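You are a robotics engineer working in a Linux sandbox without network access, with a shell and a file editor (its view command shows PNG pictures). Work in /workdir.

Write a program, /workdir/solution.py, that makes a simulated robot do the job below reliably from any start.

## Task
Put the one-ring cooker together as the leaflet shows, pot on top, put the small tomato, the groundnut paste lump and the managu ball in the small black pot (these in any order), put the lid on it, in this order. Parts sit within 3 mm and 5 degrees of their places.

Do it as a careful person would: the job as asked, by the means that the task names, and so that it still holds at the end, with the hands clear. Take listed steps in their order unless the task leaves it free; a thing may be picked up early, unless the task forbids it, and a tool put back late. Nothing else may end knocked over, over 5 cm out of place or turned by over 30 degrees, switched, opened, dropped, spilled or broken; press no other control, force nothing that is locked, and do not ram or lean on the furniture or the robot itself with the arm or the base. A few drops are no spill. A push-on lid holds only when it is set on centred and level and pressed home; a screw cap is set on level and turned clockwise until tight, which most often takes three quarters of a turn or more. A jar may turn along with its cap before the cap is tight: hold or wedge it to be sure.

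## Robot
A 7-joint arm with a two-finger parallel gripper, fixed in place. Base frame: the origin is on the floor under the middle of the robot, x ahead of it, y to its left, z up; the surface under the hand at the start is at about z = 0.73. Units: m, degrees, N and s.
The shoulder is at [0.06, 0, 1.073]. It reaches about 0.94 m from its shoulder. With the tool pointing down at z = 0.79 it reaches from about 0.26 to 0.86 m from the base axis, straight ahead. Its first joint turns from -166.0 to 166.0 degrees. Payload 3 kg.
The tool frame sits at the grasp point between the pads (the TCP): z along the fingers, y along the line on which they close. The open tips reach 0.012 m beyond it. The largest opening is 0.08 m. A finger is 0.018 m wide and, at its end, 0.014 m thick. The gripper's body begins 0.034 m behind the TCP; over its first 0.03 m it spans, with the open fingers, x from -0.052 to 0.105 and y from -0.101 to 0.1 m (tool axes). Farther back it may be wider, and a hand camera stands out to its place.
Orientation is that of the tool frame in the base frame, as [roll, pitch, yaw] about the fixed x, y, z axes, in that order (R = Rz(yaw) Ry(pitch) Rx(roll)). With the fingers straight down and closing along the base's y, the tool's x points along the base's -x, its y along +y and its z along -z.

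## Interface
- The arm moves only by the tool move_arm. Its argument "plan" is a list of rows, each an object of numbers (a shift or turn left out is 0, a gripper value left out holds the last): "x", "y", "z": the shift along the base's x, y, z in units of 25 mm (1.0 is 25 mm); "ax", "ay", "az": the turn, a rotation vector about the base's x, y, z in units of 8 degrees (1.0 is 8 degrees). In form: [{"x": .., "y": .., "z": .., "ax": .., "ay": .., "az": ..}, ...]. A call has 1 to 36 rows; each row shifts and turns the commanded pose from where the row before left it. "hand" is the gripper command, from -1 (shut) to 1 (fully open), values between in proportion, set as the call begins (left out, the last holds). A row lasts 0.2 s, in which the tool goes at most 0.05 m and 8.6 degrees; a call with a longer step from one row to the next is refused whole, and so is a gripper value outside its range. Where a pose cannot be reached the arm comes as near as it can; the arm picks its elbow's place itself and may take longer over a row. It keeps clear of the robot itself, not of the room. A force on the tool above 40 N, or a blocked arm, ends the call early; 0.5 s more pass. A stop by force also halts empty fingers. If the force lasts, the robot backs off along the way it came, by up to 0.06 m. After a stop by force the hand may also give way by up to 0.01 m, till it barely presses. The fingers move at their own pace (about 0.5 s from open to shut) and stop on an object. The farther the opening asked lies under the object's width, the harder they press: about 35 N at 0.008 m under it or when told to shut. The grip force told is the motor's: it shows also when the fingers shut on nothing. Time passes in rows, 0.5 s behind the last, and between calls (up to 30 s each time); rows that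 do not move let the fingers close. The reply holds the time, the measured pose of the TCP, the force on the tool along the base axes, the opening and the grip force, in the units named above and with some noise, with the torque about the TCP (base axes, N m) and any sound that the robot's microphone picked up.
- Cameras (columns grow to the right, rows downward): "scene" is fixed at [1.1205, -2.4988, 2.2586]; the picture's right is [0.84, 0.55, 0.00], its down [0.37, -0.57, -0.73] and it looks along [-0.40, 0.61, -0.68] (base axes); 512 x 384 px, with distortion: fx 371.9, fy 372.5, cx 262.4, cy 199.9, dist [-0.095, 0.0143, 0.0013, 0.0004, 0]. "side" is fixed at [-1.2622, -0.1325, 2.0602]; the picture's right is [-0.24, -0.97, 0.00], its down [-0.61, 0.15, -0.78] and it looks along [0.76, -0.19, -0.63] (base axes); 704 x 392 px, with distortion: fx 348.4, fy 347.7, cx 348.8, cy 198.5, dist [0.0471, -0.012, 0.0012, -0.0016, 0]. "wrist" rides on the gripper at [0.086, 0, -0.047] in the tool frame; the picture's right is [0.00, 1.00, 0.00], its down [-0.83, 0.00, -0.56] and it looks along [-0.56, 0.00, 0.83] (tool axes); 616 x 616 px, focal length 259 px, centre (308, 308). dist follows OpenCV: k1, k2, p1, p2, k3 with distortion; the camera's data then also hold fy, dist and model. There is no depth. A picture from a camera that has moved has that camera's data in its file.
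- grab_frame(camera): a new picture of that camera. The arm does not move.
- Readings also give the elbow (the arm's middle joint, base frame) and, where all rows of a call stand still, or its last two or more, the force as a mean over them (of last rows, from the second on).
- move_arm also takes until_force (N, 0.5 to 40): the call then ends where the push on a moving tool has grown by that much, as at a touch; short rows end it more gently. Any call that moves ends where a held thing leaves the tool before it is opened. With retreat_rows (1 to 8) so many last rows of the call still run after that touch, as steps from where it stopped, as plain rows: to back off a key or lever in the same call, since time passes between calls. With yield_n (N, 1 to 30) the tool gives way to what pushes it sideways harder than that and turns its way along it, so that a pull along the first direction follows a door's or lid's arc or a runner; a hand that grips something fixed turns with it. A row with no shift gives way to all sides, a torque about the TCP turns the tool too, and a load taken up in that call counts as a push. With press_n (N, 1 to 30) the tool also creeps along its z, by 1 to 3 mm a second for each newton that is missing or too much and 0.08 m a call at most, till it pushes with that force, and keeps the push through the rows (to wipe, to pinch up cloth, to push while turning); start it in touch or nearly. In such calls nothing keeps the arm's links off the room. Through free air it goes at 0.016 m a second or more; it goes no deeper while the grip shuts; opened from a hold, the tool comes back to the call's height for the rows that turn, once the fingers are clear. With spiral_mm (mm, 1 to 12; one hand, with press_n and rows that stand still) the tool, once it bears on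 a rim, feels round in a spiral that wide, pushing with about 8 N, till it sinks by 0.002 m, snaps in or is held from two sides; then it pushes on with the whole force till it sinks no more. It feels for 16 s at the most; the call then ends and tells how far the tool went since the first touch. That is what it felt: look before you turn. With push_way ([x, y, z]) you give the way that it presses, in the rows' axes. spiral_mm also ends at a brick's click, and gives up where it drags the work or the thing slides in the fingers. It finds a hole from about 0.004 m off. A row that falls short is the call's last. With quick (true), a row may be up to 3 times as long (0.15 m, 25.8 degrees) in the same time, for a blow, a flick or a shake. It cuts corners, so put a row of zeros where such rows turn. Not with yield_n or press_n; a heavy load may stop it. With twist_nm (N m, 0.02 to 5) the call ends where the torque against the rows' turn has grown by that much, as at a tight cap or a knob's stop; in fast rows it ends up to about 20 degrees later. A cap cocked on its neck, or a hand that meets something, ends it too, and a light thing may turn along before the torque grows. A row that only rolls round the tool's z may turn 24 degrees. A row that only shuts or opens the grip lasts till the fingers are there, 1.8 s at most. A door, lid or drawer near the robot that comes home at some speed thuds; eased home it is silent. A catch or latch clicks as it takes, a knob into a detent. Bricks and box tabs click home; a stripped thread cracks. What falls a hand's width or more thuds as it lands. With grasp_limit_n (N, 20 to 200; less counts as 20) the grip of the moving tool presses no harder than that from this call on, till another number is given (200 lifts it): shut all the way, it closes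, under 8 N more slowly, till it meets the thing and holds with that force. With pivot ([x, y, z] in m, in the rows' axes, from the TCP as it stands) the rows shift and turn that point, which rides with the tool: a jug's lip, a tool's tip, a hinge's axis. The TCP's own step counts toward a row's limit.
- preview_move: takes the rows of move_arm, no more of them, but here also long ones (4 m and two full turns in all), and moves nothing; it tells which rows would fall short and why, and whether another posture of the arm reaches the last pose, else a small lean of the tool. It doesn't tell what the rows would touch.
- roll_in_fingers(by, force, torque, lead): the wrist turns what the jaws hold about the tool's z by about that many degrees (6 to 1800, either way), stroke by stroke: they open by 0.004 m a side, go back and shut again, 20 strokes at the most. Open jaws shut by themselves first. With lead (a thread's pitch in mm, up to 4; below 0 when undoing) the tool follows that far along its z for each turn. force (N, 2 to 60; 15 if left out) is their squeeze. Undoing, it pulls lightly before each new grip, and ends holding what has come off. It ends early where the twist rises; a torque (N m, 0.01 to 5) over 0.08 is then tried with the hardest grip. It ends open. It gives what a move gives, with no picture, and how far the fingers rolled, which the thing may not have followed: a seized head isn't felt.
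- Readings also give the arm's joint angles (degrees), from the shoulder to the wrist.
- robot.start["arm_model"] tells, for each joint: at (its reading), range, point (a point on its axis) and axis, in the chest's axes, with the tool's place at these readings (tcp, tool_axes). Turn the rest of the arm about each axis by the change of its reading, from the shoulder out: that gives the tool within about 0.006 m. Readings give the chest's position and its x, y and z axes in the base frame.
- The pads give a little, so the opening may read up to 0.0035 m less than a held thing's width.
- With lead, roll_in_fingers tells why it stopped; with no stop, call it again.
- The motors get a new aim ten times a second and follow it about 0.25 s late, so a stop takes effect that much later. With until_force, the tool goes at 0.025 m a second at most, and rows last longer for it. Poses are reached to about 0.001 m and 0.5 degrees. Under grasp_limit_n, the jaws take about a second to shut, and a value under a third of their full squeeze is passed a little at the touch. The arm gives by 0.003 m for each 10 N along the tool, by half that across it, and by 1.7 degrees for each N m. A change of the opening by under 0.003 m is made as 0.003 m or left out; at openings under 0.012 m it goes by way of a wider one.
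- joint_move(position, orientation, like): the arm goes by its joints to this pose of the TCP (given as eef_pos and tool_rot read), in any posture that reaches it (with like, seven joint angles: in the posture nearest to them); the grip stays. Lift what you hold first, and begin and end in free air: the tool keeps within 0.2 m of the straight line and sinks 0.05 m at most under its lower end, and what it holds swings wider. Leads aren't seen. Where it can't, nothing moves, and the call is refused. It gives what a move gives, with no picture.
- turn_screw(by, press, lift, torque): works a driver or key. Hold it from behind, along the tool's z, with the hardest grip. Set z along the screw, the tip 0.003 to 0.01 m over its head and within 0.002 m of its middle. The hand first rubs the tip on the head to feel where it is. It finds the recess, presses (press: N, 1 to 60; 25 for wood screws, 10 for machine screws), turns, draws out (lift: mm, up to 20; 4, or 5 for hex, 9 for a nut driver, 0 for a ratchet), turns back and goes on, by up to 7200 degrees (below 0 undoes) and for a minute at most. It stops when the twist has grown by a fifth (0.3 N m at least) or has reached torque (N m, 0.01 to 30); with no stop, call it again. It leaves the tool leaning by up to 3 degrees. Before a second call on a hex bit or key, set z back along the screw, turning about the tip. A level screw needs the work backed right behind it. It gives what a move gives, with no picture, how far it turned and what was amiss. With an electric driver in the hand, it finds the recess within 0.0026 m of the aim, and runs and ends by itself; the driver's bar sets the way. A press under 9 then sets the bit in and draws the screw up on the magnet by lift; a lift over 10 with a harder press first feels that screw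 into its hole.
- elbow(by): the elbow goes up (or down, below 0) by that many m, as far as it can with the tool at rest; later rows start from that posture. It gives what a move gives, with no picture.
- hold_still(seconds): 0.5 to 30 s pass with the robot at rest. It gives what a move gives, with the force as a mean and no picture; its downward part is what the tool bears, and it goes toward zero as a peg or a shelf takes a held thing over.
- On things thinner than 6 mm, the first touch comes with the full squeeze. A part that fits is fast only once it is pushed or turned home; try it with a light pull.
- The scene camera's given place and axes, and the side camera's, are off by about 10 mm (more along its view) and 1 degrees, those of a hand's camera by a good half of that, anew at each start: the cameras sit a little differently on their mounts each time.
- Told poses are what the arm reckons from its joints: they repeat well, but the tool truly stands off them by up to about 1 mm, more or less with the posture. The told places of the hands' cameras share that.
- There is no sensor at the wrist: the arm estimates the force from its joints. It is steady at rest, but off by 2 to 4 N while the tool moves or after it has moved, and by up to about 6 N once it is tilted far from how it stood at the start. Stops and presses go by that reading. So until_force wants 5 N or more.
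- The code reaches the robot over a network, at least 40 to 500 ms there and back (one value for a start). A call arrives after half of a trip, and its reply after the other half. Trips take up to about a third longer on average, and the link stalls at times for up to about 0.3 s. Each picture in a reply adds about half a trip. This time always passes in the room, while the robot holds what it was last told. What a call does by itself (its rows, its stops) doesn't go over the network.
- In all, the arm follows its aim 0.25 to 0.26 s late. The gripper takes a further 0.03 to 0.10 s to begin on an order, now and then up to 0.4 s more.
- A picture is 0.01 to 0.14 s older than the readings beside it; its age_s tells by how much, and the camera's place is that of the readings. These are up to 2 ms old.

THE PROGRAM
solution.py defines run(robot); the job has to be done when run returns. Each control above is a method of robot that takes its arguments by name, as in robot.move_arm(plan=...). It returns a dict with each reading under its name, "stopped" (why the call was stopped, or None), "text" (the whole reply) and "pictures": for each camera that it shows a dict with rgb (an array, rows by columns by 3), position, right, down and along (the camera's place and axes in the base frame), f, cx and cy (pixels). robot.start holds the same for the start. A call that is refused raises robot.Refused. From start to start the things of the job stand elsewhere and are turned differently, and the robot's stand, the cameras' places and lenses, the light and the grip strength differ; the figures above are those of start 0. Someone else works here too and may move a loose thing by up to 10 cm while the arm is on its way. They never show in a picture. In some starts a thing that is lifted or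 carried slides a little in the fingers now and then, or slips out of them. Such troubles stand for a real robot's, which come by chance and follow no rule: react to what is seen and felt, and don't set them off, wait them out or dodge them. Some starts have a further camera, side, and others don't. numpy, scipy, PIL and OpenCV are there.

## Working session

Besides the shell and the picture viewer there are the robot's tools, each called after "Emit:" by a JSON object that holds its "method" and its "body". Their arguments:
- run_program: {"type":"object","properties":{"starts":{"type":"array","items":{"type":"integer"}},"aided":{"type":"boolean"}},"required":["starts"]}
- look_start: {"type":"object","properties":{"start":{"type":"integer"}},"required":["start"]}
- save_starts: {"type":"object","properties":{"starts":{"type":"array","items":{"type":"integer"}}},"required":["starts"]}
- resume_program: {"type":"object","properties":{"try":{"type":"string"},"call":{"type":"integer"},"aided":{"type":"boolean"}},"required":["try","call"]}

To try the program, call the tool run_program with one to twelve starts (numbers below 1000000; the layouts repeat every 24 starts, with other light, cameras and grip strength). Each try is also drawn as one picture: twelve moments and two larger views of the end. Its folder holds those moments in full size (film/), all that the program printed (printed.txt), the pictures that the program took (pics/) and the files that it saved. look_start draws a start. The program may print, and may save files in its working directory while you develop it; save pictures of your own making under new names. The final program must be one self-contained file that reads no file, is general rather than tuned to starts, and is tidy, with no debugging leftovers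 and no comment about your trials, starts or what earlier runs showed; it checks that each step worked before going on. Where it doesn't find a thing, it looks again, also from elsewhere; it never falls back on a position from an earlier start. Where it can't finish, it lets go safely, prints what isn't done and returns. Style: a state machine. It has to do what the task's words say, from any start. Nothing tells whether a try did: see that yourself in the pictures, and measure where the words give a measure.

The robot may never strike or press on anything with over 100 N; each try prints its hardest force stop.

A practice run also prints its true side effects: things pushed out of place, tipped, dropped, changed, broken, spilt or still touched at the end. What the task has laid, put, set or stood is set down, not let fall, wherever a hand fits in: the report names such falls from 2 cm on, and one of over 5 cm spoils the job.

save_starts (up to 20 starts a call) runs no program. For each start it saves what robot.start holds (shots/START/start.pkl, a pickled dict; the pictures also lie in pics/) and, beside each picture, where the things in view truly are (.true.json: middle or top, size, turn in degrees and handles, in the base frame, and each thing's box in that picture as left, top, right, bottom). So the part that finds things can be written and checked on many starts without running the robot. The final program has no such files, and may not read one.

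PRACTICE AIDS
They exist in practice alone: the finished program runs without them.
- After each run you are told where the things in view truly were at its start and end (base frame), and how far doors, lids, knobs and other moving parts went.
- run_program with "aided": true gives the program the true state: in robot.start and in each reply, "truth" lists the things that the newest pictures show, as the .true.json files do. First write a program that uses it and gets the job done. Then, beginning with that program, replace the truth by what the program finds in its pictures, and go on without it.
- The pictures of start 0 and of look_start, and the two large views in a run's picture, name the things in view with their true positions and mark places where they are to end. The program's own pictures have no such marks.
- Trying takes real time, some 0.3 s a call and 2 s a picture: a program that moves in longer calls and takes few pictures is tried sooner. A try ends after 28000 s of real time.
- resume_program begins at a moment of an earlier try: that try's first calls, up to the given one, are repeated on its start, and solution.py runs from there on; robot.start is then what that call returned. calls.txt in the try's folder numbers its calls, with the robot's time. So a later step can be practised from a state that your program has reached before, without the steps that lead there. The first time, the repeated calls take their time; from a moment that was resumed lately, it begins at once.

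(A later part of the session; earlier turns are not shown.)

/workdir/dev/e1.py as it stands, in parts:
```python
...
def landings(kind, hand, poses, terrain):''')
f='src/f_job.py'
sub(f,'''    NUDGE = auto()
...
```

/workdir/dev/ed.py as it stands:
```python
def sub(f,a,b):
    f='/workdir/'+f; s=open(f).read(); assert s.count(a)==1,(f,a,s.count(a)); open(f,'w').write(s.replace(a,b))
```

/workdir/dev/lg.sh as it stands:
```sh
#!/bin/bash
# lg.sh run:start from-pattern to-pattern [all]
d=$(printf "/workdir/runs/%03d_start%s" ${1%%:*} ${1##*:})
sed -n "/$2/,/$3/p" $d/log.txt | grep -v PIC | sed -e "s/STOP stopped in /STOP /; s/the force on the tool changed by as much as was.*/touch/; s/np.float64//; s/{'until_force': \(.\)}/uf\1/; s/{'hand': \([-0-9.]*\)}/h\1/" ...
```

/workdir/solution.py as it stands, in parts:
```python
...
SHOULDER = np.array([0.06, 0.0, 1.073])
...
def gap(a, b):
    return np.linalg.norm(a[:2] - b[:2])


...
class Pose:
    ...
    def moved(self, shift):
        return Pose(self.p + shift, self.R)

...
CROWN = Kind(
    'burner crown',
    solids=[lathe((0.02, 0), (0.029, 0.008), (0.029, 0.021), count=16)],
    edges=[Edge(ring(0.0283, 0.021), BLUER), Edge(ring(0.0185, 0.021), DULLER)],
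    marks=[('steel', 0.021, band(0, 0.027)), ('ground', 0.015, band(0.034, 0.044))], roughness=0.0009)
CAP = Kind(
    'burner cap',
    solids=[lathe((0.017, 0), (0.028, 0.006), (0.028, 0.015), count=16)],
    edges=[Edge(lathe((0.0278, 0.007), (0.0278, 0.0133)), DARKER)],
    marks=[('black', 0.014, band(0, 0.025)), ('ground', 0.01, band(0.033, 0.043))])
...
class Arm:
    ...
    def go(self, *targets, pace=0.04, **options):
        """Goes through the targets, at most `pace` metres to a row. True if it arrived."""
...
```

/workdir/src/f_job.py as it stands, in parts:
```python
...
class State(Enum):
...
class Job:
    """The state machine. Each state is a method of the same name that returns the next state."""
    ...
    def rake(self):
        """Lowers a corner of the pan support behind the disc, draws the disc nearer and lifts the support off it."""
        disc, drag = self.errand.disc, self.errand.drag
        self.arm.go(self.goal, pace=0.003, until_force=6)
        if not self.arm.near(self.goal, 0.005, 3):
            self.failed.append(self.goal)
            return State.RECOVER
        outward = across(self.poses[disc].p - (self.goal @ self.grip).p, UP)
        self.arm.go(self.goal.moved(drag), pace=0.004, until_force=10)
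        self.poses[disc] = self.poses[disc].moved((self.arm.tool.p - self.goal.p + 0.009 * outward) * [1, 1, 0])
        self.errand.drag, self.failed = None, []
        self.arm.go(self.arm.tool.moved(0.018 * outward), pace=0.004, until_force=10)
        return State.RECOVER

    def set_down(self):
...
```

```bash
cd /workdir; dev/lg.sh 99:181 "borrow" "grasp burner cap" all
```

```text
== borrow pan support -> APPROACH cpu2.4
   plan ([42.799, 0.652, 0.771, 157.945, 15.0, -0.0], 0.0, None) cpu1.9
  #10 165.9s n14 h-0.35 [0.5378, 0.4432, 0.8712] s115 p15.5 r0.2 w0.0255 g0.0 F[-0.9, -0.6, -0.3]    
   track pan support True [0.5827, 0.4254, 0.73] y67.9 t0.0 0.96/861 c0.81 err[-0.3, 0.4, 0.0] dy-0.1 tt0
  #12 168.3s n7 h-0.35 [0.5381, 0.443, 0.8108] s115 p15.0 r0.3 w0.0255 g0.1 F[-1.9, 0.3, 1.2]    
   track pan support True [0.5825, 0.4258, 0.73] y68.0 t0.0 0.98/943 c0.92 err[-0.5, 0.8, -0.0] dy-0.0 tt0
== approach pan support -> GRASP cpu2.7
  #14 172.0s n13 uf8 [0.538, 0.4432, 0.7706] s115 p15.3 r-0.1 w0.0255 g0.0 F[-0.2, 0.1, 2.8]    
  #15 173.4s n3 h-0.738 [0.5379, 0.4432, 0.7706] s115 p15.3 r-0.1 w0.0106 g0.1 F[-0.2, 0.1, 2.7]    
  #16 175.8s n8 {'hand': -1.0, 'grasp_limit_n': 100} [0.5379, 0.4431, 0.7706] s115 p15.3 r-0.0 w0.0059 g29.3 F[-0.1, -0.6, 2.5]    
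== grasp pan support -> CARRY cpu0.0
  #17 177.8s n7  [0.5384, 0.443, 0.7904] s115 p14.9 r-0.1 w0.0059 g28.5 F[-0.5, 0.0, -3.9]    
  #18 181.9s n17  [0.7432, 0.4752, 0.8823] s168 p15.0 r-0.3 w0.0059 g29.6 F[-1.3, 0.4, -2.5]    
  #19 183.7s n6  [0.7433, 0.4757, 0.8237] s168 p15.1 r0.3 w0.0059 g28.8 F[0.5, -0.3, -1.2]    
== carry pan support -> LINE_UP cpu0.2
   held True [0.7875, 0.4942, 0.7824] y112.9 t0.6 slid [-0.4  0.1  0.3] 0.90/690 c0.87 err[-0.3, 1.1, -0.6] dy-0.1 tt1
   measure burner cap [0.8116, 0.5518, 0.73] y0.0 t0.0 0.78/109 c0.98 err[-1.4, 0.8, 0.5] dy7.0 tt0
== line_up pan support -> RAKE cpu0.8
  #21 189.0s n19 uf6 [0.7433, 0.4749, 0.7745] s168 p15.7 r-0.2 w0.0059 g28.6 F[-0.1, -0.8, 0.0]    
  #22 194.6s n25 {'until_force': 10} [0.6989, 0.3984, 0.7742] s170 p15.3 r-0.2 w0.0059 g29.2 F[0.9, 0.3, -2.3]    
  #23 196.5s n7 {'until_force': 10} [0.7061, 0.4142, 0.7743] s170 p15.3 r-0.2 w0.0059 g29.0 F[-0.3, -2.2, -2.0]    
== rake pan support -> RECOVER cpu0.0
  #24 198.3s n6  [0.7058, 0.4146, 0.8141] s170 p15.3 r-0.2 w0.0059 g29.4 F[-1.0, 1.1, -3.7]    
   held True [0.7505, 0.4329, 0.773] y112.3 t0.2 slid [-0.2  0.   0.3] 0.88/690 c0.90 err[-0.5, 0.9, -0.0] dy0.3 tt0
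== recover pan support -> CARRY cpu0.7
  #26 201.1s n7  [0.7054, 0.4147, 0.8347] s170 p15.3 r-0.2 w0.0059 g29.2 F[-1.7, 0.4, -3.2]    
  #27 204.2s n12  [0.539, 0.4431, 0.8206] s116 p15.3 r-0.0 w0.0059 g28.1 F[1.2, -2.0, -1.6]    
== carry pan support -> LINE_UP cpu0.2
   held True [0.5833, 0.4257, 0.7793] y68.3 t0.6 slid [-0.6  0.1  0.6] 0.94/688 c0.90 err[-0.5, 0.6, -0.7] dy0.3 tt1
   measure burner cap [0.7706, 0.4831, 0.73] y0.0 t0.0 0.00/0 c0.00 err[-0.4, 3.1, 0.5] dy-7.0 tt0
== line_up pan support -> SET_DOWN cpu0.7
  #29 207.7s n10 {'until_force': 12} [0.538, 0.4427, 0.7832] s115 p15.9 r-0.4 w0.0059 g28.6 F[-2.0, -0.3, -1.1]    
  #30 211.3s n23 uf5 [0.5383, 0.4435, 0.7709] s115 p16.1 r-0.3 w0.0059 g29.4 F[-1.8, 0.2, -0.3] STOP row 15: touch
  #31 212.7s n3 h-0.488 [0.5384, 0.4435, 0.7709] s115 p16.1 r-0.3 w0.02 g0.0 F[-1.7, 0.2, 1.4]    
  #32 215.1s n9  [0.5383, 0.4431, 0.8011] s115 p16.1 r-0.3 w0.02 g0.1 F[-0.9, 1.2, -0.9]    
  #33 216.6s n5  [0.5379, 0.4431, 0.8608] s115 p16.1 r-0.3 w0.02 g0.1 F[-1.5, -0.3, -2.5]    
== set_down burner cap -> APPROACH cpu0.0
   plan ([34.223, 0.857, 0.75, 210.0, 29.0, 0.0], 0.85, None) cpu0.6
  #34 220.9s n13 h0.8 [0.769, 0.4813, 0.8503] s176 p28.7 r0.1 w0.0717 g0.1 F[-0.5, 0.5, 1.6]    
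  #35 221.8s n0 {'by': 0.2} [0.7689, 0.4812, 0.85] s176 p28.7 r0.1 w0.0717 g0.1 F[-0.4, 0.6, 1.7]   el13 
   track burner cap True [0.7709, 0.4809, 0.73] y0.0 t0.0 0.94/86 c0.95 err[-0.1, 0.9, 0.5] dy-7.0 tt0
  #37 224.1s n7 h0.8 [0.7675, 0.48, 0.7895] s176 p29.1 r-0.0 w0.0717 g0.0 F[0.7, -0.7, 2.2]    
   track burner cap True [0.771, 0.4807, 0.73] y0.0 t0.0 0.88/85 c0.94 err[0.0, 0.7, 0.5] dy-7.0 tt0
== approach burner cap -> GRASP cpu1.3
  #39 227.7s n13 uf8 [0.768, 0.4785, 0.7496] s176 p29.5 r-0.0 w0.0717 g0.0 F[1.3, -2.3, 2.5]    
  #40 228.9s n3  [0.7686, 0.4793, 0.75] s176 p29.0 r-0.0 w0.0717 g0.1 F[0.8, -1.5, 1.5]    
  #41 230.2s n3 h0.487 [0.7687, 0.4793, 0.75] s176 p29.0 r0.0 w0.0596 g0.0 F[0.9, -1.4, 1.6]    
  #42 232.6s n8 {'hand': -1.0, 'grasp_limit_n': 100} [0.7687, 0.4793, 0.75] s176 p29.0 r0.0 w0.0541 g28.7 F[0.9, -1.7, 1.5]    
== grasp burner cap -> CARRY cpu0.0
```

View /workdir/runs/099_start181/film.png

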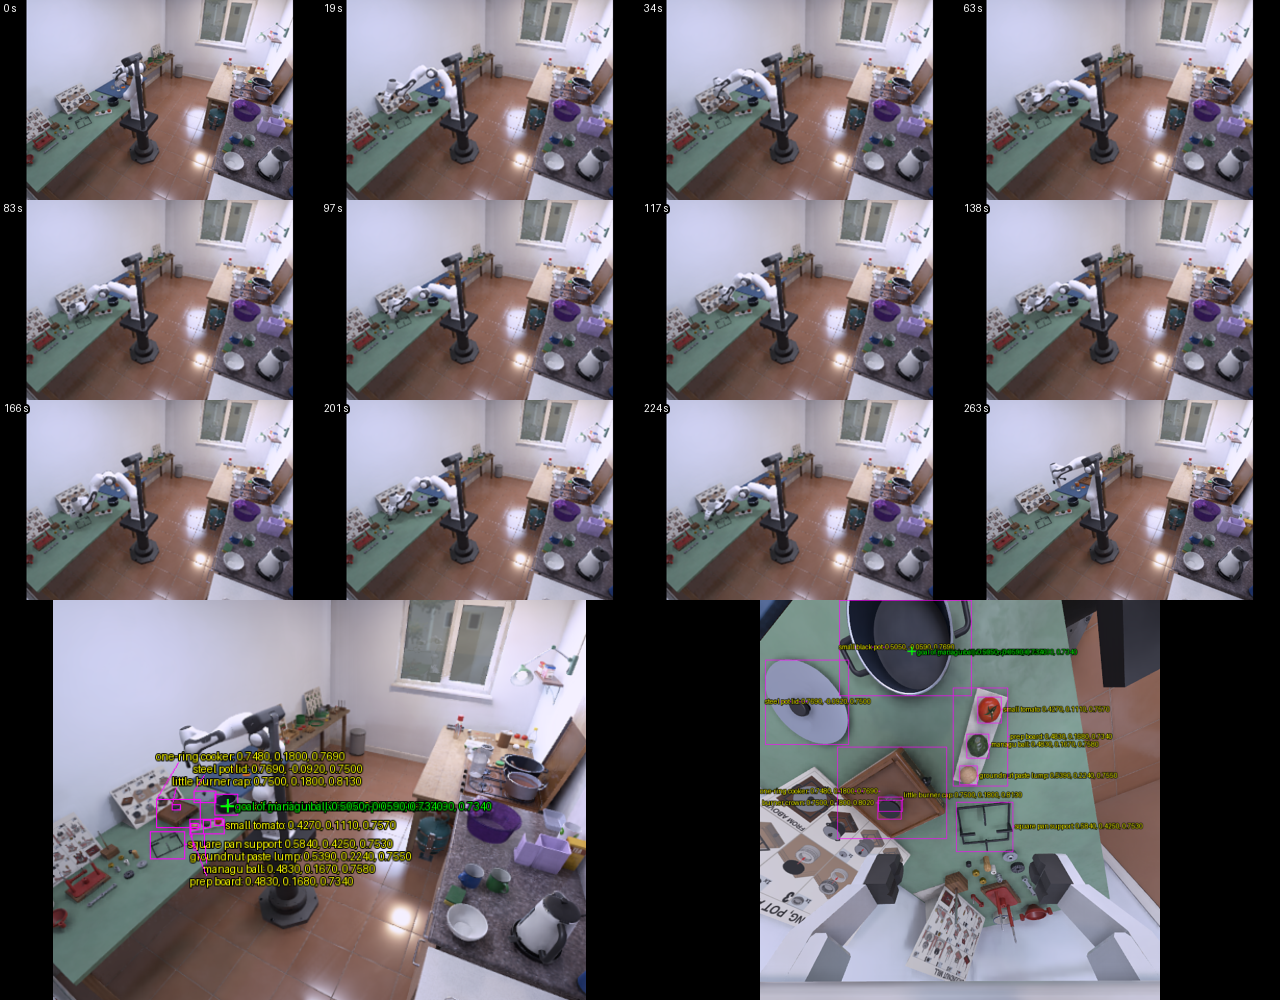

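```bash
cd /workdir/dev; cat > e2.py <<'E'
from ed import sub
f='src/f_job.py'
sub(f,'''        self.arm.go(self.arm.tool.moved(0.018 * outward), pace=0.004, until_force=10)
        return State.RECOVER
''','''        self.arm.go(self.arm.tool.moved(0.018 * outward), pace=0.004, until_force=10)
        return State.CARRY
''')
sub(f,'''draws the disc nearer and lifts the support off it."""''','''draws the disc nearer and eases off it."""''')
E
python3 e2.py; cat > p_force.py <<'E'

_plan0=Job.plan
def _plan(self):
    if self.kind in (CROWN,CAP) and not self.visits[State.BORROW,self.kind] and gap(self.poses[self.kind].p,SHOULDER)>0.8: return None
    return _plan0(self)
Job.plan=_plan
_choose0=Job.choose
Job.choose=lambda self: State.FINISH if len(self.done)==2 else _choose0(self)
E
python3 build.py; cat p_force.py >> ../solution.py
```

```text
(no output)
```

Emit:
{"method": "run_program", "body": {"starts": [133,110,180,184,189,190,171,186], "aided": true}}

```text
start 133: the program ran to its end; ended at 331 s after 125 calls; force stops 0; side effects: none; picture: runs/100_start133/film.png
truly, at the start (base frame, m): burner crown middle [0.839, 0.365, 0.74], turned -79.0 degrees; little burner cap middle [0.801, 0.459, 0.737], turned -50.0 degrees; square pan support middle [0.583, 0.425, 0.753], turned -112.0 degrees; small black pot middle [0.505, -0.059, 0.769], turned -13.0 degrees; small tomato middle [0.427, 0.111, 0.757], turned 155.0 degrees; pot top [0.505, -0.059, 0.734], turned -13.0 degrees; groundnut paste lump middle [0.539, 0.224, 0.755], turned 45.0 degrees; managu ball middle [0.483, 0.167, 0.758], turned 45.0 degrees; steel pot lid middle [0.769, -0.092, 0.75], turned 114.0 degrees; sugar pot lid middle [0.695, -0.39, 0.745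], turned -90.0 degrees; prep board middle [0.483, 0.168, 0.734], turned 45.0 degrees
truly, at the end (base frame, m): burner crown middle [0.75, 0.181, 0.802], turned 45.0 degrees; little burner cap middle [0.751, 0.181, 0.813], turned -64.0 degrees; square pan support middle [0.583, 0.426, 0.753], turned -113.0 degrees; small black pot middle [0.505, -0.059, 0.769], turned -13.0 degrees; small tomato middle [0.427, 0.111, 0.757], turned 155.0 degrees; pot top [0.505, -0.059, 0.734], turned -13.0 degrees; groundnut paste lump middle [0.539, 0.224, 0.755], turned 45.0 degrees; managu ball middle [0.483, 0.167, 0.758], turned 45.0 degrees; steel pot lid middle [0.769, -0.092, 0.75], turned 114.0 degrees; prep board middle [0.483, 0.168, 0.734], turned 45.0 degrees; one-ring cooker middle [0.748, 0.18, 0.769], turned -90.0 degrees
done 2 calls 125 {'APPROACH:burner crown': 3, 'APPROACH:pan support': 2, 'CARRY:pan support': 4, 'APPROACH:burner cap': 3}

start 110: the program ran to its end; ended at 204 s after 75 calls; force stops 0; side effects: none; picture: runs/100_start110/film.png
truly, at the start (base frame, m): burner crown middle [0.825, 0.064, 0.74], turned 116.0 degrees; little burner cap middle [0.909, 0.198, 0.737], turned 72.0 degrees; square pan support middle [0.634, 0.109, 0.753], turned 81.0 degrees; small black pot middle [0.494, -0.364, 0.769], turned 65.0 degrees; small tomato middle [0.4, -0.055, 0.757], turned 111.0 degrees; pot top [0.494, -0.364, 0.734], turned 65.0 degrees; groundnut paste lump middle [0.56, -0.053, 0.755], turned 1.0 degrees; managu ball middle [0.479, -0.054, 0.758], turned 1.0 degrees; steel pot lid middle [0.796, -0.401, 0.75], turned -88.0 degrees; upper burr middle [0.565, 0.315, 0.74], turned -90.0 degrees; lower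 burr middle [0.565, 0.405, 0.737], turned -90.0 degrees; crank grip middle [0.655, 0.29, 0.758], turned -90.0 degrees; spacer collar middle [0.655, 0.355, 0.745], turned -90.0 degrees; feed worm middle [0.655, 0.418, 0.747], turned -90.0 degrees; spindle cap middle [0.73, 0.282, 0.74], turned -90.0 degrees; mill thumb nut middle [0.73, 0.347, 0.739], turned -90.0 degrees
truly, at the end (base frame, m): burner crown middle [0.75, -0.12, 0.802], turned 120.0 degrees; little burner cap middle [0.909, 0.198, 0.737], turned 72.0 degrees; square pan support middle [0.634, 0.11, 0.753], turned 81.0 degrees; small black pot middle [0.494, -0.364, 0.769], turned 65.0 degrees; small tomato middle [0.4, -0.055, 0.757], turned 111.0 degrees; pot top [0.494, -0.364, 0.734], turned 65.0 degrees; groundnut paste lump middle [0.56, -0.053, 0.755], turned 1.0 degrees; managu ball middle [0.479, -0.054, 0.758], turned 1.0 degrees; steel pot lid middle [0.796, -0.401, 0.75], turned -88.0 degrees; prep board middle [0.48, -0.054, 0.734], turned 1.0 degrees; crank grip middle [0.655, 0.29, 0.758], turned -90.0 degrees; upper burr middle [0.565, 0.315, 0.74], turned -90.0 degrees
done 1 calls 75 {'APPROACH:burner cap': 2, 'CARRY:pan support': 2, 'RECOVER:pan support': 1}

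start 180: the program ran to its end; ended at 322 s after 129 calls; force stops 0; side effects: none; picture: runs/100_start180/film.png
truly, at the start (base frame, m): burner crown middle [0.665, -0.447, 0.74], turned -179.0 degrees; little burner cap middle [0.822, -0.42, 0.737], turned 158.0 degrees; square pan support middle [0.446, -0.191, 0.753], turned 138.0 degrees; small black pot middle [0.195, -0.592, 0.769], turned 163.0 degrees; small tomato middle [0.262, -0.271, 0.757], turned 31.0 degrees; pot top [0.195, -0.592, 0.734], turned 163.0 degrees; groundnut paste lump middle [0.292, -0.428, 0.755], turned -79.0 degrees; managu ball middle [0.277, -0.348, 0.758], turned -79.0 degrees; steel pot lid middle [0.391, -0.747, 0.75], turned -135.0 degrees; prep board middle [0.277, -0.35, 0.734], turned -79.0 degrees; sugar pot lid middle [0.075, -0.909, 0.745], turned -135.0 degrees
truly, at the end (base frame, m): burner crown middle [0.517, -0.545, 0.802], turned -140.0 degrees; little burner cap middle [0.517, -0.546, 0.813], turned -178.0 degrees; square pan support middle [0.447, -0.191, 0.753], turned 138.0 degrees; small black pot middle [0.195, -0.592, 0.769], turned 163.0 degrees; small tomato middle [0.262, -0.271, 0.757], turned 31.0 degrees; pot top [0.195, -0.592, 0.734], turned 163.0 degrees; groundnut paste lump middle [0.292, -0.428, 0.755], turned -79.0 degrees; managu ball middle [0.277, -0.348, 0.758], turned -79.0 degrees; steel pot lid middle [0.391, -0.747, 0.75], turned -135.0 degrees; prep board middle [0.277, -0.35, 0.734], turned -79.0 degrees; one-ring cooker middle [0.515, -0.543, 0.769], turned -135.0 degrees
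done 2 calls 129 {'APPROACH:burner crown': 2, 'CARRY:burner crown': 2, 'RECOVER:burner crown': 1, 'SEARCH:burner crown': 1, 'APPROACH:burner cap': 3, 'APPROACH:pan support': 2, 'CARRY:pan support': 3, 'RECOVER:pan support': 1, 'SEARCH:pan support': 1}

start 184: the program ran to its end; ended at 268 s after 110 calls; force stops 0; side effects: none; picture: runs/100_start184/film.png
truly, at the start (base frame, m): burner crown middle [0.847, 0.049, 0.74], turned -25.0 degrees; little burner cap middle [0.912, 0.191, 0.737], turned 77.0 degrees; square pan support middle [0.587, 0.081, 0.753], turned 70.0 degrees; small black pot middle [0.56, -0.441, 0.769], turned -60.0 degrees; small tomato middle [0.602, -0.097, 0.757], turned -10.0 degrees; groundnut paste lump middle [0.521, -0.234, 0.755], turned -120.0 degrees; managu ball middle [0.562, -0.165, 0.758], turned -120.0 degrees; steel pot lid middle [0.796, -0.382, 0.75], turned -89.0 degrees; prep board middle [0.562, -0.166, 0.734], turned -120.0 degrees
truly, at the end (base frame, m): burner crown middle [0.8, -0.171, 0.802], turned -30.0 degrees; little burner cap middle [0.801, -0.171, 0.813], turned 124.0 degrees; square pan support middle [0.588, 0.08, 0.753], turned 70.0 degrees; small black pot middle [0.56, -0.441, 0.769], turned -60.0 degrees; small tomato middle [0.602, -0.097, 0.757], turned -10.0 degrees; pot top [0.56, -0.441, 0.734], turned -60.0 degrees; groundnut paste lump middle [0.521, -0.234, 0.755], turned -120.0 degrees; managu ball middle [0.562, -0.165, 0.758], turned -120.0 degrees; steel pot lid middle [0.796, -0.382, 0.75], turned -89.0 degrees; prep board middle [0.562, -0.166, 0.734], turned -120.0 degrees
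done 2 calls 110 {'APPROACH:burner cap': 5, 'CARRY:pan support': 2, 'NUDGE:burner cap': 1}

start 189: the program ran to its end; ended at 222 s after 97 calls; force stops 0; side effects: none; picture: runs/100_start189/film.png
truly, at the start (base frame, m): burner crown middle [0.747, 0.103, 0.74], turned -81.0 degrees; little burner cap middle [0.882, 0.238, 0.737], turned -147.0 degrees; square pan support middle [0.593, 0.102, 0.753], turned -172.0 degrees; small black pot middle [0.54, -0.41, 0.769], turned 27.0 degrees; small tomato middle [0.559, -0.106, 0.757], turned -49.0 degrees; pot top [0.54, -0.41, 0.734], turned 27.0 degrees; groundnut paste lump middle [0.409, -0.162, 0.755], turned -159.0 degrees; managu ball middle [0.485, -0.134, 0.758], turned -159.0 degrees; steel pot lid middle [0.785, -0.39, 0.75], turned -88.0 degrees; prep board middle [0.484, -0.134, 0.734], turned -159.0 degrees
truly, at the end (base frame, m): burner crown middle [0.75, -0.12, 0.802], turned -165.0 degrees; little burner cap middle [0.751, -0.119, 0.813], turned -133.0 degrees; square pan support middle [0.593, 0.104, 0.753], turned -172.0 degrees; small black pot middle [0.54, -0.41, 0.769], turned 27.0 degrees; small tomato middle [0.559, -0.106, 0.757], turned -49.0 degrees; pot top [0.54, -0.41, 0.734], turned 27.0 degrees; groundnut paste lump middle [0.409, -0.162, 0.755], turned -159.0 degrees; managu ball middle [0.485, -0.134, 0.758], turned -159.0 degrees; steel pot lid middle [0.785, -0.39, 0.75], turned -88.0 degrees; prep board middle [0.484, -0.134, 0.734], turned -159.0 degrees; one-ring cooker middle [0.748, -0.12, 0.769], turned -90.0 degrees
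done 2 calls 97 {'APPROACH:burner cap': 4, 'CARRY:pan support': 2}

start 190: the program ran to its end; ended at 211 s after 94 calls; force stops 0; side effects: none; picture: runs/100_start190/film.png
truly, at the start (base frame, m): burner crown middle [0.802, 0.169, 0.74], turned 13.0 degrees; little burner cap middle [0.876, 0.263, 0.737], turned -110.0 degrees; square pan support middle [0.539, 0.237, 0.753], turned -143.0 degrees; small black pot middle [0.51, -0.288, 0.769], turned 151.0 degrees; small tomato middle [0.523, 0.063, 0.757], turned 20.0 degrees; pot top [0.51, -0.288, 0.734], turned 151.0 degrees; groundnut paste lump middle [0.523, -0.097, 0.755], turned -90.0 degrees; managu ball middle [0.523, -0.016, 0.758], turned -90.0 degrees; steel pot lid middle [0.776, -0.258, 0.75], turned -103.0 degrees; prep board middle [0.523, -0.017, 0.734], turned -90.0 degrees
truly, at the end (base frame, m): burner crown middle [0.75, -0.019, 0.802], turned -45.0 degrees; little burner cap middle [0.75, -0.02, 0.813], turned -120.0 degrees; square pan support middle [0.54, 0.237, 0.753], turned -143.0 degrees; small black pot middle [0.51, -0.288, 0.769], turned 151.0 degrees; small tomato middle [0.523, 0.063, 0.757], turned 20.0 degrees; pot top [0.51, -0.288, 0.734], turned 151.0 degrees; groundnut paste lump middle [0.523, -0.097, 0.755], turned -90.0 degrees; managu ball middle [0.523, -0.016, 0.758], turned -90.0 degrees; steel pot lid middle [0.776, -0.258, 0.75], turned -103.0 degrees; prep board middle [0.523, -0.017, 0.734], turned -90.0 degrees; one-ring cooker middle [0.748, -0.02, 0.769], turned -90.0 degrees
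done 2 calls 94 {'APPROACH:burner cap': 3, 'CARRY:pan support': 2}

start 171: the program ran to its end; ended at 232 s after 93 calls; force stops 0; side effects: none; picture: runs/100_start171/film.png
truly, at the start (base frame, m): burner crown middle [0.825, 0.255, 0.74], turned 168.0 degrees; little burner cap middle [0.728, 0.209, 0.737], turned -28.0 degrees; square pan support middle [0.539, 0.245, 0.753], turned 12.0 degrees; small black pot middle [0.536, -0.255, 0.769], turned -173.0 degrees; small tomato middle [0.56, -0.091, 0.757], turned -73.0 degrees; pot top [0.536, -0.255, 0.734], turned -173.0 degrees; groundnut paste lump middle [0.4, -0.082, 0.755], turned 177.0 degrees; managu ball middle [0.481, -0.086, 0.758], turned 177.0 degrees; steel pot lid middle [0.771, -0.287, 0.75], turned -91.0 degrees; prep board middle [0.48, -0.087, 0.734], turned 177.0 degrees; one-ring cooker middle [0.748, -0.02, 0.769], turned -90.0 degrees
truly, at the end (base frame, m): burner crown middle [0.749, -0.021, 0.802], turned -163.0 degrees; little burner cap middle [0.75, -0.021, 0.813], turned -58.0 degrees; square pan support middle [0.54, 0.245, 0.753], turned 12.0 degrees; small black pot middle [0.536, -0.255, 0.769], turned -173.0 degrees; small tomato middle [0.56, -0.091, 0.757], turned -73.0 degrees; pot top [0.536, -0.255, 0.734], turned -173.0 degrees; groundnut paste lump middle [0.4, -0.082, 0.755], turned 177.0 degrees; managu ball middle [0.481, -0.086, 0.758], turned 177.0 degrees; steel pot lid middle [0.771, -0.287, 0.75], turned -91.0 degrees; prep board middle [0.48, -0.087, 0.734], turned 177.0 degrees; one-ring cooker middle [0.748, -0.02, 0.769], turned -90.0 degrees
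done 2 calls 93 {'APPROACH:burner crown': 3, 'CARRY:pan support': 2}

start 186: the program ran to its end; ended at 229 s after 97 calls; force stops 0; side effects: none; picture: runs/100_start186/film.png
truly, at the start (base frame, m): burner crown middle [0.568, 0.548, 0.74], turned 37.0 degrees; little burner cap middle [0.524, 0.731, 0.737], turned -97.0 degrees; square pan support middle [0.367, 0.482, 0.753], turned 80.0 degrees; small black pot middle [0.697, 0.093, 0.769], turned -138.0 degrees; small tomato middle [0.521, 0.351, 0.757], turned -18.0 degrees; pot top [0.697, 0.093, 0.734], turned -138.0 degrees; groundnut paste lump middle [0.422, 0.225, 0.755], turned -128.0 degrees; managu ball middle [0.472, 0.289, 0.758], turned -128.0 degrees; steel pot lid middle [0.867, 0.316, 0.75], turned -37.0 degrees; prep board middle [0.472, 0.288, 0.734], turned -128.0 degrees; one-ring cooker middle [0.685, 0.444, 0.769], turned -45.0 degrees
truly, at the end (base frame, m): burner crown middle [0.686, 0.445, 0.802], turned 105.0 degrees; little burner cap middle [0.686, 0.445, 0.813], turned -109.0 degrees; square pan support middle [0.367, 0.483, 0.753], turned 80.0 degrees; small black pot middle [0.697, 0.093, 0.769], turned -138.0 degrees; small tomato middle [0.521, 0.351, 0.757], turned -18.0 degrees; pot top [0.697, 0.093, 0.734], turned -138.0 degrees; groundnut paste lump middle [0.422, 0.225, 0.755], turned -128.0 degrees; managu ball middle [0.472, 0.289, 0.758], turned -128.0 degrees; steel pot lid middle [0.867, 0.316, 0.75], turned -37.0 degrees; prep board middle [0.472, 0.288, 0.734], turned -128.0 degrees
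done 2 calls 97 {'APPROACH:burner cap': 3, 'APPROACH:pan support': 2, 'CARRY:pan support': 2}
```

```bash
cd /workdir; dev/lg.sh 100:110 "choose burner cap" "finish" all | tail -42; echo; dev/lg.sh 100:184 "borrow" "nudge" | grep -v "^  #"| cut -c1-150
```

```text
== choose burner cap -> APPROACH cpu0.0
== approach burner cap -> INSPECT cpu0.0
  #49 130.3s n24  [0.7292, 0.3585, 1.0603] s-80 p-0.0 r-0.1 w0.072 g0.1 F[-1.3, -2.0, -1.9]    
  #51 136.5s n22  [0.8187, -0.0259, 1.0604] s80 p0.0 r-0.2 w0.072 g0.0 F[1.6, -1.7, -2.4]    
== inspect burner cap -> APPROACH cpu0.6
== approach burner cap -> BORROW cpu0.0
== borrow pan support -> APPROACH cpu1.9
   plan ([12.465, 0.54, 0.771, 170.649, 22.0, -0.0], 0.0, None) cpu1.6
  #53 146.1s n20 h-0.35 [0.5863, 0.1174, 0.8797] s158 p22.1 r-0.0 w0.0259 g0.1 F[0.8, -2.0, -1.4]    
  #54 147.7s n3  [0.5863, 0.1173, 0.8708] s158 p22.1 r-0.0 w0.0259 g0.1 F[-0.2, -1.9, -1.8]    
   track pan support True [0.634, 0.1084, 0.73] y80.6 t0.0 0.95/775 c0.83 err[0.0, -0.6, 0.0] dy-0.4 tt0
  #56 150.8s n6 h-0.35 [0.5862, 0.1166, 0.8109] s158 p21.8 r-0.0 w0.0259 g0.1 F[-1.1, -4.4, 1.6]    
   track pan support True [0.6338, 0.1086, 0.73] y80.6 t0.0 0.98/849 c0.86 err[-0.2, -0.4, -0.0] dy-0.4 tt0
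== approach pan support -> GRASP cpu2.4
  #58 155.3s n13 uf8 [0.5864, 0.1164, 0.7703] s158 p22.2 r0.1 w0.0259 g0.0 F[-1.8, -3.4, -1.3]    
  #59 156.9s n3  [0.5862, 0.1174, 0.7702] s158 p22.2 r0.1 w0.0259 g0.1 F[-1.7, -3.8, -1.4]    
  #60 158.7s n3 h-0.738 [0.5863, 0.117, 0.7703] s158 p21.8 r-0.0 w0.0101 g0.0 F[-1.8, -2.0, -2.3]    
  #61 161.5s n8 {'hand': -1.0, 'grasp_limit_n': 100} [0.5861, 0.117, 0.7702] s158 p21.8 r-0.0 w0.0061 g35.0 F[-2.3, -1.8, -1.4]    
== grasp pan support -> CARRY cpu0.0
  #62 163.9s n7  [0.5859, 0.1172, 0.7899] s158 p21.9 r-0.0 w0.0061 g35.2 F[-0.6, -2.8, -6.1]    
  #63 169.5s n23  [0.838, 0.2199, 0.9666] s161 p4.1 r17.3 w0.0061 g35.4 F[-0.5, -1.8, -3.9]    
  #64 170.8s n0 {'by': 0.2} [0.8387, 0.2197, 0.9673] s161 p3.8 r17.5 w0.0061 g35.0 F[-0.2, -1.7, -4.0]   el18 
  #65 173.1s n7  [0.838, 0.2206, 0.8831] s161 p3.8 r17.5 w0.0061 g34.5 F[1.6, -3.7, -2.5]    
== carry pan support -> LINE_UP cpu0.2
   held True [0.8716, 0.2343, 0.8322] y90.2 t25.0 slid [-0.4  0.   0. ] 0.99/869 c0.97 err[0.5, -0.6, 0.0] dy3.2 tt25
   measure burner cap [0.9095, 0.1969, 0.73] y0.0 t0.0 0.76/112 c0.99 err[0.5, -1.1, 0.5] dy3.0 tt0
== line_up pan support -> RECOVER cpu0.8
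  #67 176.8s n6  [0.838, 0.2207, 0.9225] s161 p3.8 r17.5 w0.0061 g35.1 F[-1.1, -1.2, -4.2]    
   held True [0.8718, 0.2341, 0.8715] y90.3 t25.1 slid [-0.5  0.   0.1] 0.99/873 c0.97 err[0.7, -0.8, -0.7] dy3.3 tt25
== recover pan support -> CARRY cpu0.7
  #69 180.5s n7  [0.8384, 0.2202, 0.9431] s161 p3.6 r17.5 w0.0061 g35.0 F[-0.3, -1.8, -4.5]    
== carry pan support -> FINISH cpu0.1
  #70 184.6s n15  [0.5861, 0.1172, 0.9619] s158 p22.0 r0.1 w0.0061 g35.4 F[-0.4, -4.2, -4.6]    
  #71 187.5s n10  [0.5853, 0.117, 0.7904] s158 p22.0 r0.1 w0.0061 g35.0 F[-1.0, -3.0, -3.6]    
  #72 193.3s n24 uf5 [0.587, 0.1176, 0.7703] s158 p22.4 r0.0 w0.0061 g34.5 F[-0.8, -1.7, -1.5]    
  #73 195.0s n3 h-0.488 [0.5859, 0.1173, 0.7683] s158 p21.9 r-0.1 w0.0202 g0.0 F[-1.3, -2.5, -0.9]    
  #74 198.2s n11  [0.5858, 0.1173, 1.0506] s158 p21.9 r-0.1 w0.0202 g0.1 F[-1.0, -2.5, -2.2]    
  #75 203.3s n21  [0.5001, 0.0972, 1.1209] s45 p0.1 r-0.1 w0.0202 g0.1 F[0.2, -1.8, -1.9]    
== finish pan support -> END cpu0.1

== borrow pan support -> APPROACH cpu2.3
   plan ([11.503, 0.491, 0.77, 159.928, 29.0, -0.0], 0.0, None) cpu1.5
   track pan support True [0.5855, 0.0816, 0.73] y70.0 t0.0 0.94/724 c0.81 err[-1.5, 0.6, -0.0] dy-0.0 tt0
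   track pan support True [0.5854, 0.0815, 0.73] y69.9 t0.0 0.98/811 c0.85 err[-1.6, 0.5, -0.0] dy-0.1 tt0
== approach pan support -> GRASP cpu2.2
== grasp pan support -> CARRY cpu0.0
== carry pan support -> LINE_UP cpu0.2
   held True [0.8846, 0.147, 0.8315] y105.2 t25.2 slid [-0.7 -0.3  0.3] 0.99/858 c0.93 err[-0.4, 1.4, -0.7] dy-2.8 tt25
   measure burner cap [0.9112, 0.1915, 0.73] y0.0 t0.0 0.86/106 c0.96 err[-0.8, 0.5, 0.5] dy-2.0 tt0
== line_up pan support -> RAKE cpu0.8
== rake pan support -> CARRY cpu0.0
== carry pan support -> LINE_UP cpu0.2
   held True [0.5871, 0.0818, 0.7799] y70.0 t0.6 slid [-0.1 -0.4  0. ] 0.99/859 c0.89 err[-1.2, 0.8, -0.1] dy-0.0 tt1
   measure burner cap [0.8282, 0.177, 0.73] y0.0 t0.0 0.08/17 c0.01 err[-69.8, 11.0, 0.5] dy-4.0 tt0
== line_up pan support -> SET_DOWN cpu0.8
== set_down burner cap -> APPROACH cpu0.0
   plan ([12.89, 0.788, 0.749, 80.0, -15.0, -0.0], 0.0, None) cpu1.3
   locate burner cap True [0.8969, 0.1667, 0.73] y-0.0 t0.0 0.94/86 c0.98 err[-1.1, 0.7, 0.5] dy-4.0 tt0
   track burner cap True [0.8969, 0.1667, 0.73] y-0.0 t0.0 0.94/86 c0.98 err[-1.1, 0.7, 0.5] dy-4.0 tt0
== approach burner cap -> APPROACH cpu1.6
   plan ([11.278, 0.851, 0.762, 96.0, 0.0, 29.0], 0.04, array([-0.05196152, -0.03      ,  0.        ])) cpu3.0
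   track burner cap True [0.8968, 0.1662, 0.73] y-0.0 t0.0 0.95/85 c0.99 err[-1.2, 0.2, 0.5] dy-4.0 tt0
   track burner cap True [0.8965, 0.1661, 0.73] y-0.0 t0.0 0.90/73 c0.98 err[-1.5, 0.1, 0.5] dy-4.0 tt0
== approach burner cap -> NUDGE cpu3.5
== nudge burner cap -> APPROACH cpu0.0
```

```bash
cd /workdir; for s in 133 180 189 190 171 186; do echo $s; grep -a -B3 -A14 "line_up pan support -> RAKE" runs/100_start$s/log.txt | grep -a "held\|measure\|STOP" | cut -c1-150; done
```

```text
133
   held True [0.7967, 0.3958, 0.8319] y97.6 t25.4 slid [0.1 0.2 0.4] 0.98/891 c0.97 err[-0.4, -1.1, -0.4] dy2.6 tt25
   measure burner crown [0.838, 0.364, 0.73] y-0.0 t0.0 1.00/196 c0.76 err[-1.0, -1.0, 0.5] dy4.0 tt0
   held True [0.5818, 0.4246, 0.7792] y67.7 t0.6 slid [-0.4  0.1  0.9] 0.99/891 c0.94 err[-0.9, -0.5, 0.2] dy-0.3 tt1
   measure burner crown [0.7557, 0.359, 0.73] y-0.0 t0.0 0.00/0 c0.00 err[-0.3, -2.0, 0.5] dy1.0 tt0
  #45 129.8s n23 {'until_force': 5} [0.5385, 0.4434, 0.7707] s115 p23.5 r-0.1 w0.0059 g34.2 F[1.2, -0.5, -0.9] STOP stopped in row 16: the force on th
   held True [0.7456, 0.427, 0.7817] y74.7 t0.5 slid [-0.1 -0.1  0.6] 0.94/643 c0.96 err[-1.2, -0.0, -0.3] dy-0.3 tt0
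   measure burner cap [0.8001, 0.4583, 0.73] y-0.0 t0.0 0.66/123 c0.99 err[-0.9, -0.7, 0.5] dy5.0 tt0
   held True [0.5832, 0.4249, 0.78] y67.8 t0.2 slid [-0.1 -0.1  0.6] 0.98/643 c0.93 err[-0.8, -0.2, -0.0] dy-0.2 tt0
   measure burner cap [0.7825, 0.4481, 0.73] y-0.0 t0.0 0.00/0 c0.00 err[0.5, 0.1, 0.5] dy4.0 tt0
  #100 270.0s n23 {'until_force': 5} [0.5409, 0.4426, 0.7711] s115 p0.4 r-0.1 w0.0059 g33.7 F[1.0, -0.6, -1.3] STOP stopped in row 16: the force on th
180
   held True [0.7786, -0.3752, 0.7831] y90.3 t0.1 slid [-0.   0.2  0.2] 0.98/507 c0.97 err[0.6, -0.2, 0.1] dy0.3 tt0
   measure burner cap [0.8223, -0.4201, 0.73] y-0.0 t0.0 0.86/57 c0.98 err[0.3, -0.1, 0.5] dy7.0 tt0
  #83 214.9s n21  [0.4405, -0.1764, 0.8232] s-13 p-0.4 r-0.1 w0.0 g27.7 F[-0.3, -0.6, -1.2] STOP stopped in row 18: the held thing left the tool; the 
   held False [0.4775, -0.2052, 0.8218] y51.7 t0.2 slid [-0.   0.2  0.2] 0.17/497 c0.10 err[-38.6, 19.7, 91.8] dy-4.3 tt0
189
   held True [0.8664, 0.1807, 0.8186] y30.2 t18.0 slid [ 0.5 -0.1 -0. ] 0.97/482 c0.94 err[0.3, -0.4, -0.5] dy1.2 tt18
   measure burner cap [0.8815, 0.2364, 0.73] y0.0 t0.0 1.00/75 c0.99 err[-0.5, -1.6, 0.5] dy-3.0 tt0
   held True [0.5939, 0.1016, 0.7806] y7.5 t0.7 slid [-0.1 -0.3 -0.3] 0.92/475 c0.95 err[0.6, -1.4, -0.4] dy-0.5 tt1
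   measure burner cap [0.8323, 0.2153, 0.73] y0.0 t0.0 0.00/0 c0.95 err[-17.7, 8.3, 0.5] dy-3.0 tt0
  #68 164.1s n23 {'until_force': 5} [0.5465, 0.0962, 0.7705] s-3 p-7.9 r0.0 w0.006 g36.6 F[-2.6, -1.6, -1.5] STOP stopped in row 15: the force on the 
190
   held True [0.8115, 0.254, 0.7835] y52.2 t0.3 slid [-2.2 -0.3  3. ] 0.93/631 c0.95 err[-0.7, 0.0, -0.5] dy0.2 tt1
   measure burner cap [0.8747, 0.2628, 0.73] y0.0 t0.0 0.90/126 c0.99 err[-1.3, -0.2, 0.5] dy5.0 tt0
   held True [0.5388, 0.2374, 0.7805] y37.1 t0.2 slid [-2.2 -0.3  3. ] 0.91/631 c0.97 err[-0.2, 0.5, -0.5] dy0.1 tt0
   measure burner cap [0.8542, 0.257, 0.73] y0.0 t0.0 0.00/0 c0.00 err[0.2, 1.0, 0.5] dy1.0 tt0
  #68 158.5s n23 {'until_force': 5} [0.5122, 0.2739, 0.7716] s96 p2.8 r-0.0 w0.0058 g43.6 F[2.6, 0.2, -1.5] STOP stopped in row 15: the force on the t
171
   held True [0.7664, 0.2291, 0.7829] y-22.3 t0.3 slid [ 0.2  0.2 -0.2] 0.97/607 c0.97 err[-1.7, -0.0, -0.1] dy-0.3 tt0
   measure burner crown [0.8242, 0.2537, 0.73] y-0.0 t0.0 0.97/117 c0.76 err[-0.8, -1.3, 0.5] dy-3.0 tt0
   held True [0.5366, 0.2444, 0.78] y12.2 t0.3 slid [ 0.1  0.2 -0.1] 0.97/607 c0.95 err[-1.3, -0.6, -0.0] dy0.2 tt0
   measure burner crown [0.8034, 0.2495, 0.73] y-0.0 t0.0 0.00/0 c0.00 err[1.4, 0.5, 0.5] dy-2.0 tt0
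  #44 122.6s n23 {'until_force': 5} [0.5297, 0.2905, 0.7709] s70 p0.3 r0.0 w0.0061 g31.5 F[-3.0, -0.3, -2.5] STOP stopped in row 15: the force on the 
186
   held True [0.5239, 0.6659, 0.7828] y44.8 t0.5 slid [ 0.5 -0.3  0.3] 0.96/506 c0.95 err[0.1, -1.0, -0.2] dy-0.2 tt0
   measure burner cap [0.5239, 0.7303, 0.73] y0.0 t0.0 0.98/46 c0.97 err[-0.1, -0.7, 0.5] dy7.0 tt0
   held True [0.366, 0.481, 0.7802] y79.9 t0.2 slid [ 0.5 -0.   0.4] 0.96/508 c0.94 err[-0.1, -1.1, -0.8] dy-0.1 tt0
   measure burner cap [0.524, 0.71, 0.73] y0.0 t0.0 0.00/0 c0.00 err[1.0, 1.0, 0.5] dy5.0 tt0
  #72 173.3s n23 {'until_force': 5} [0.3595, 0.4377, 0.7709] s24 p-0.6 r0.1 w0.0059 g32.1 F[0.3, 1.4, -2.5] STOP stopped in row 15: the force on the t
```

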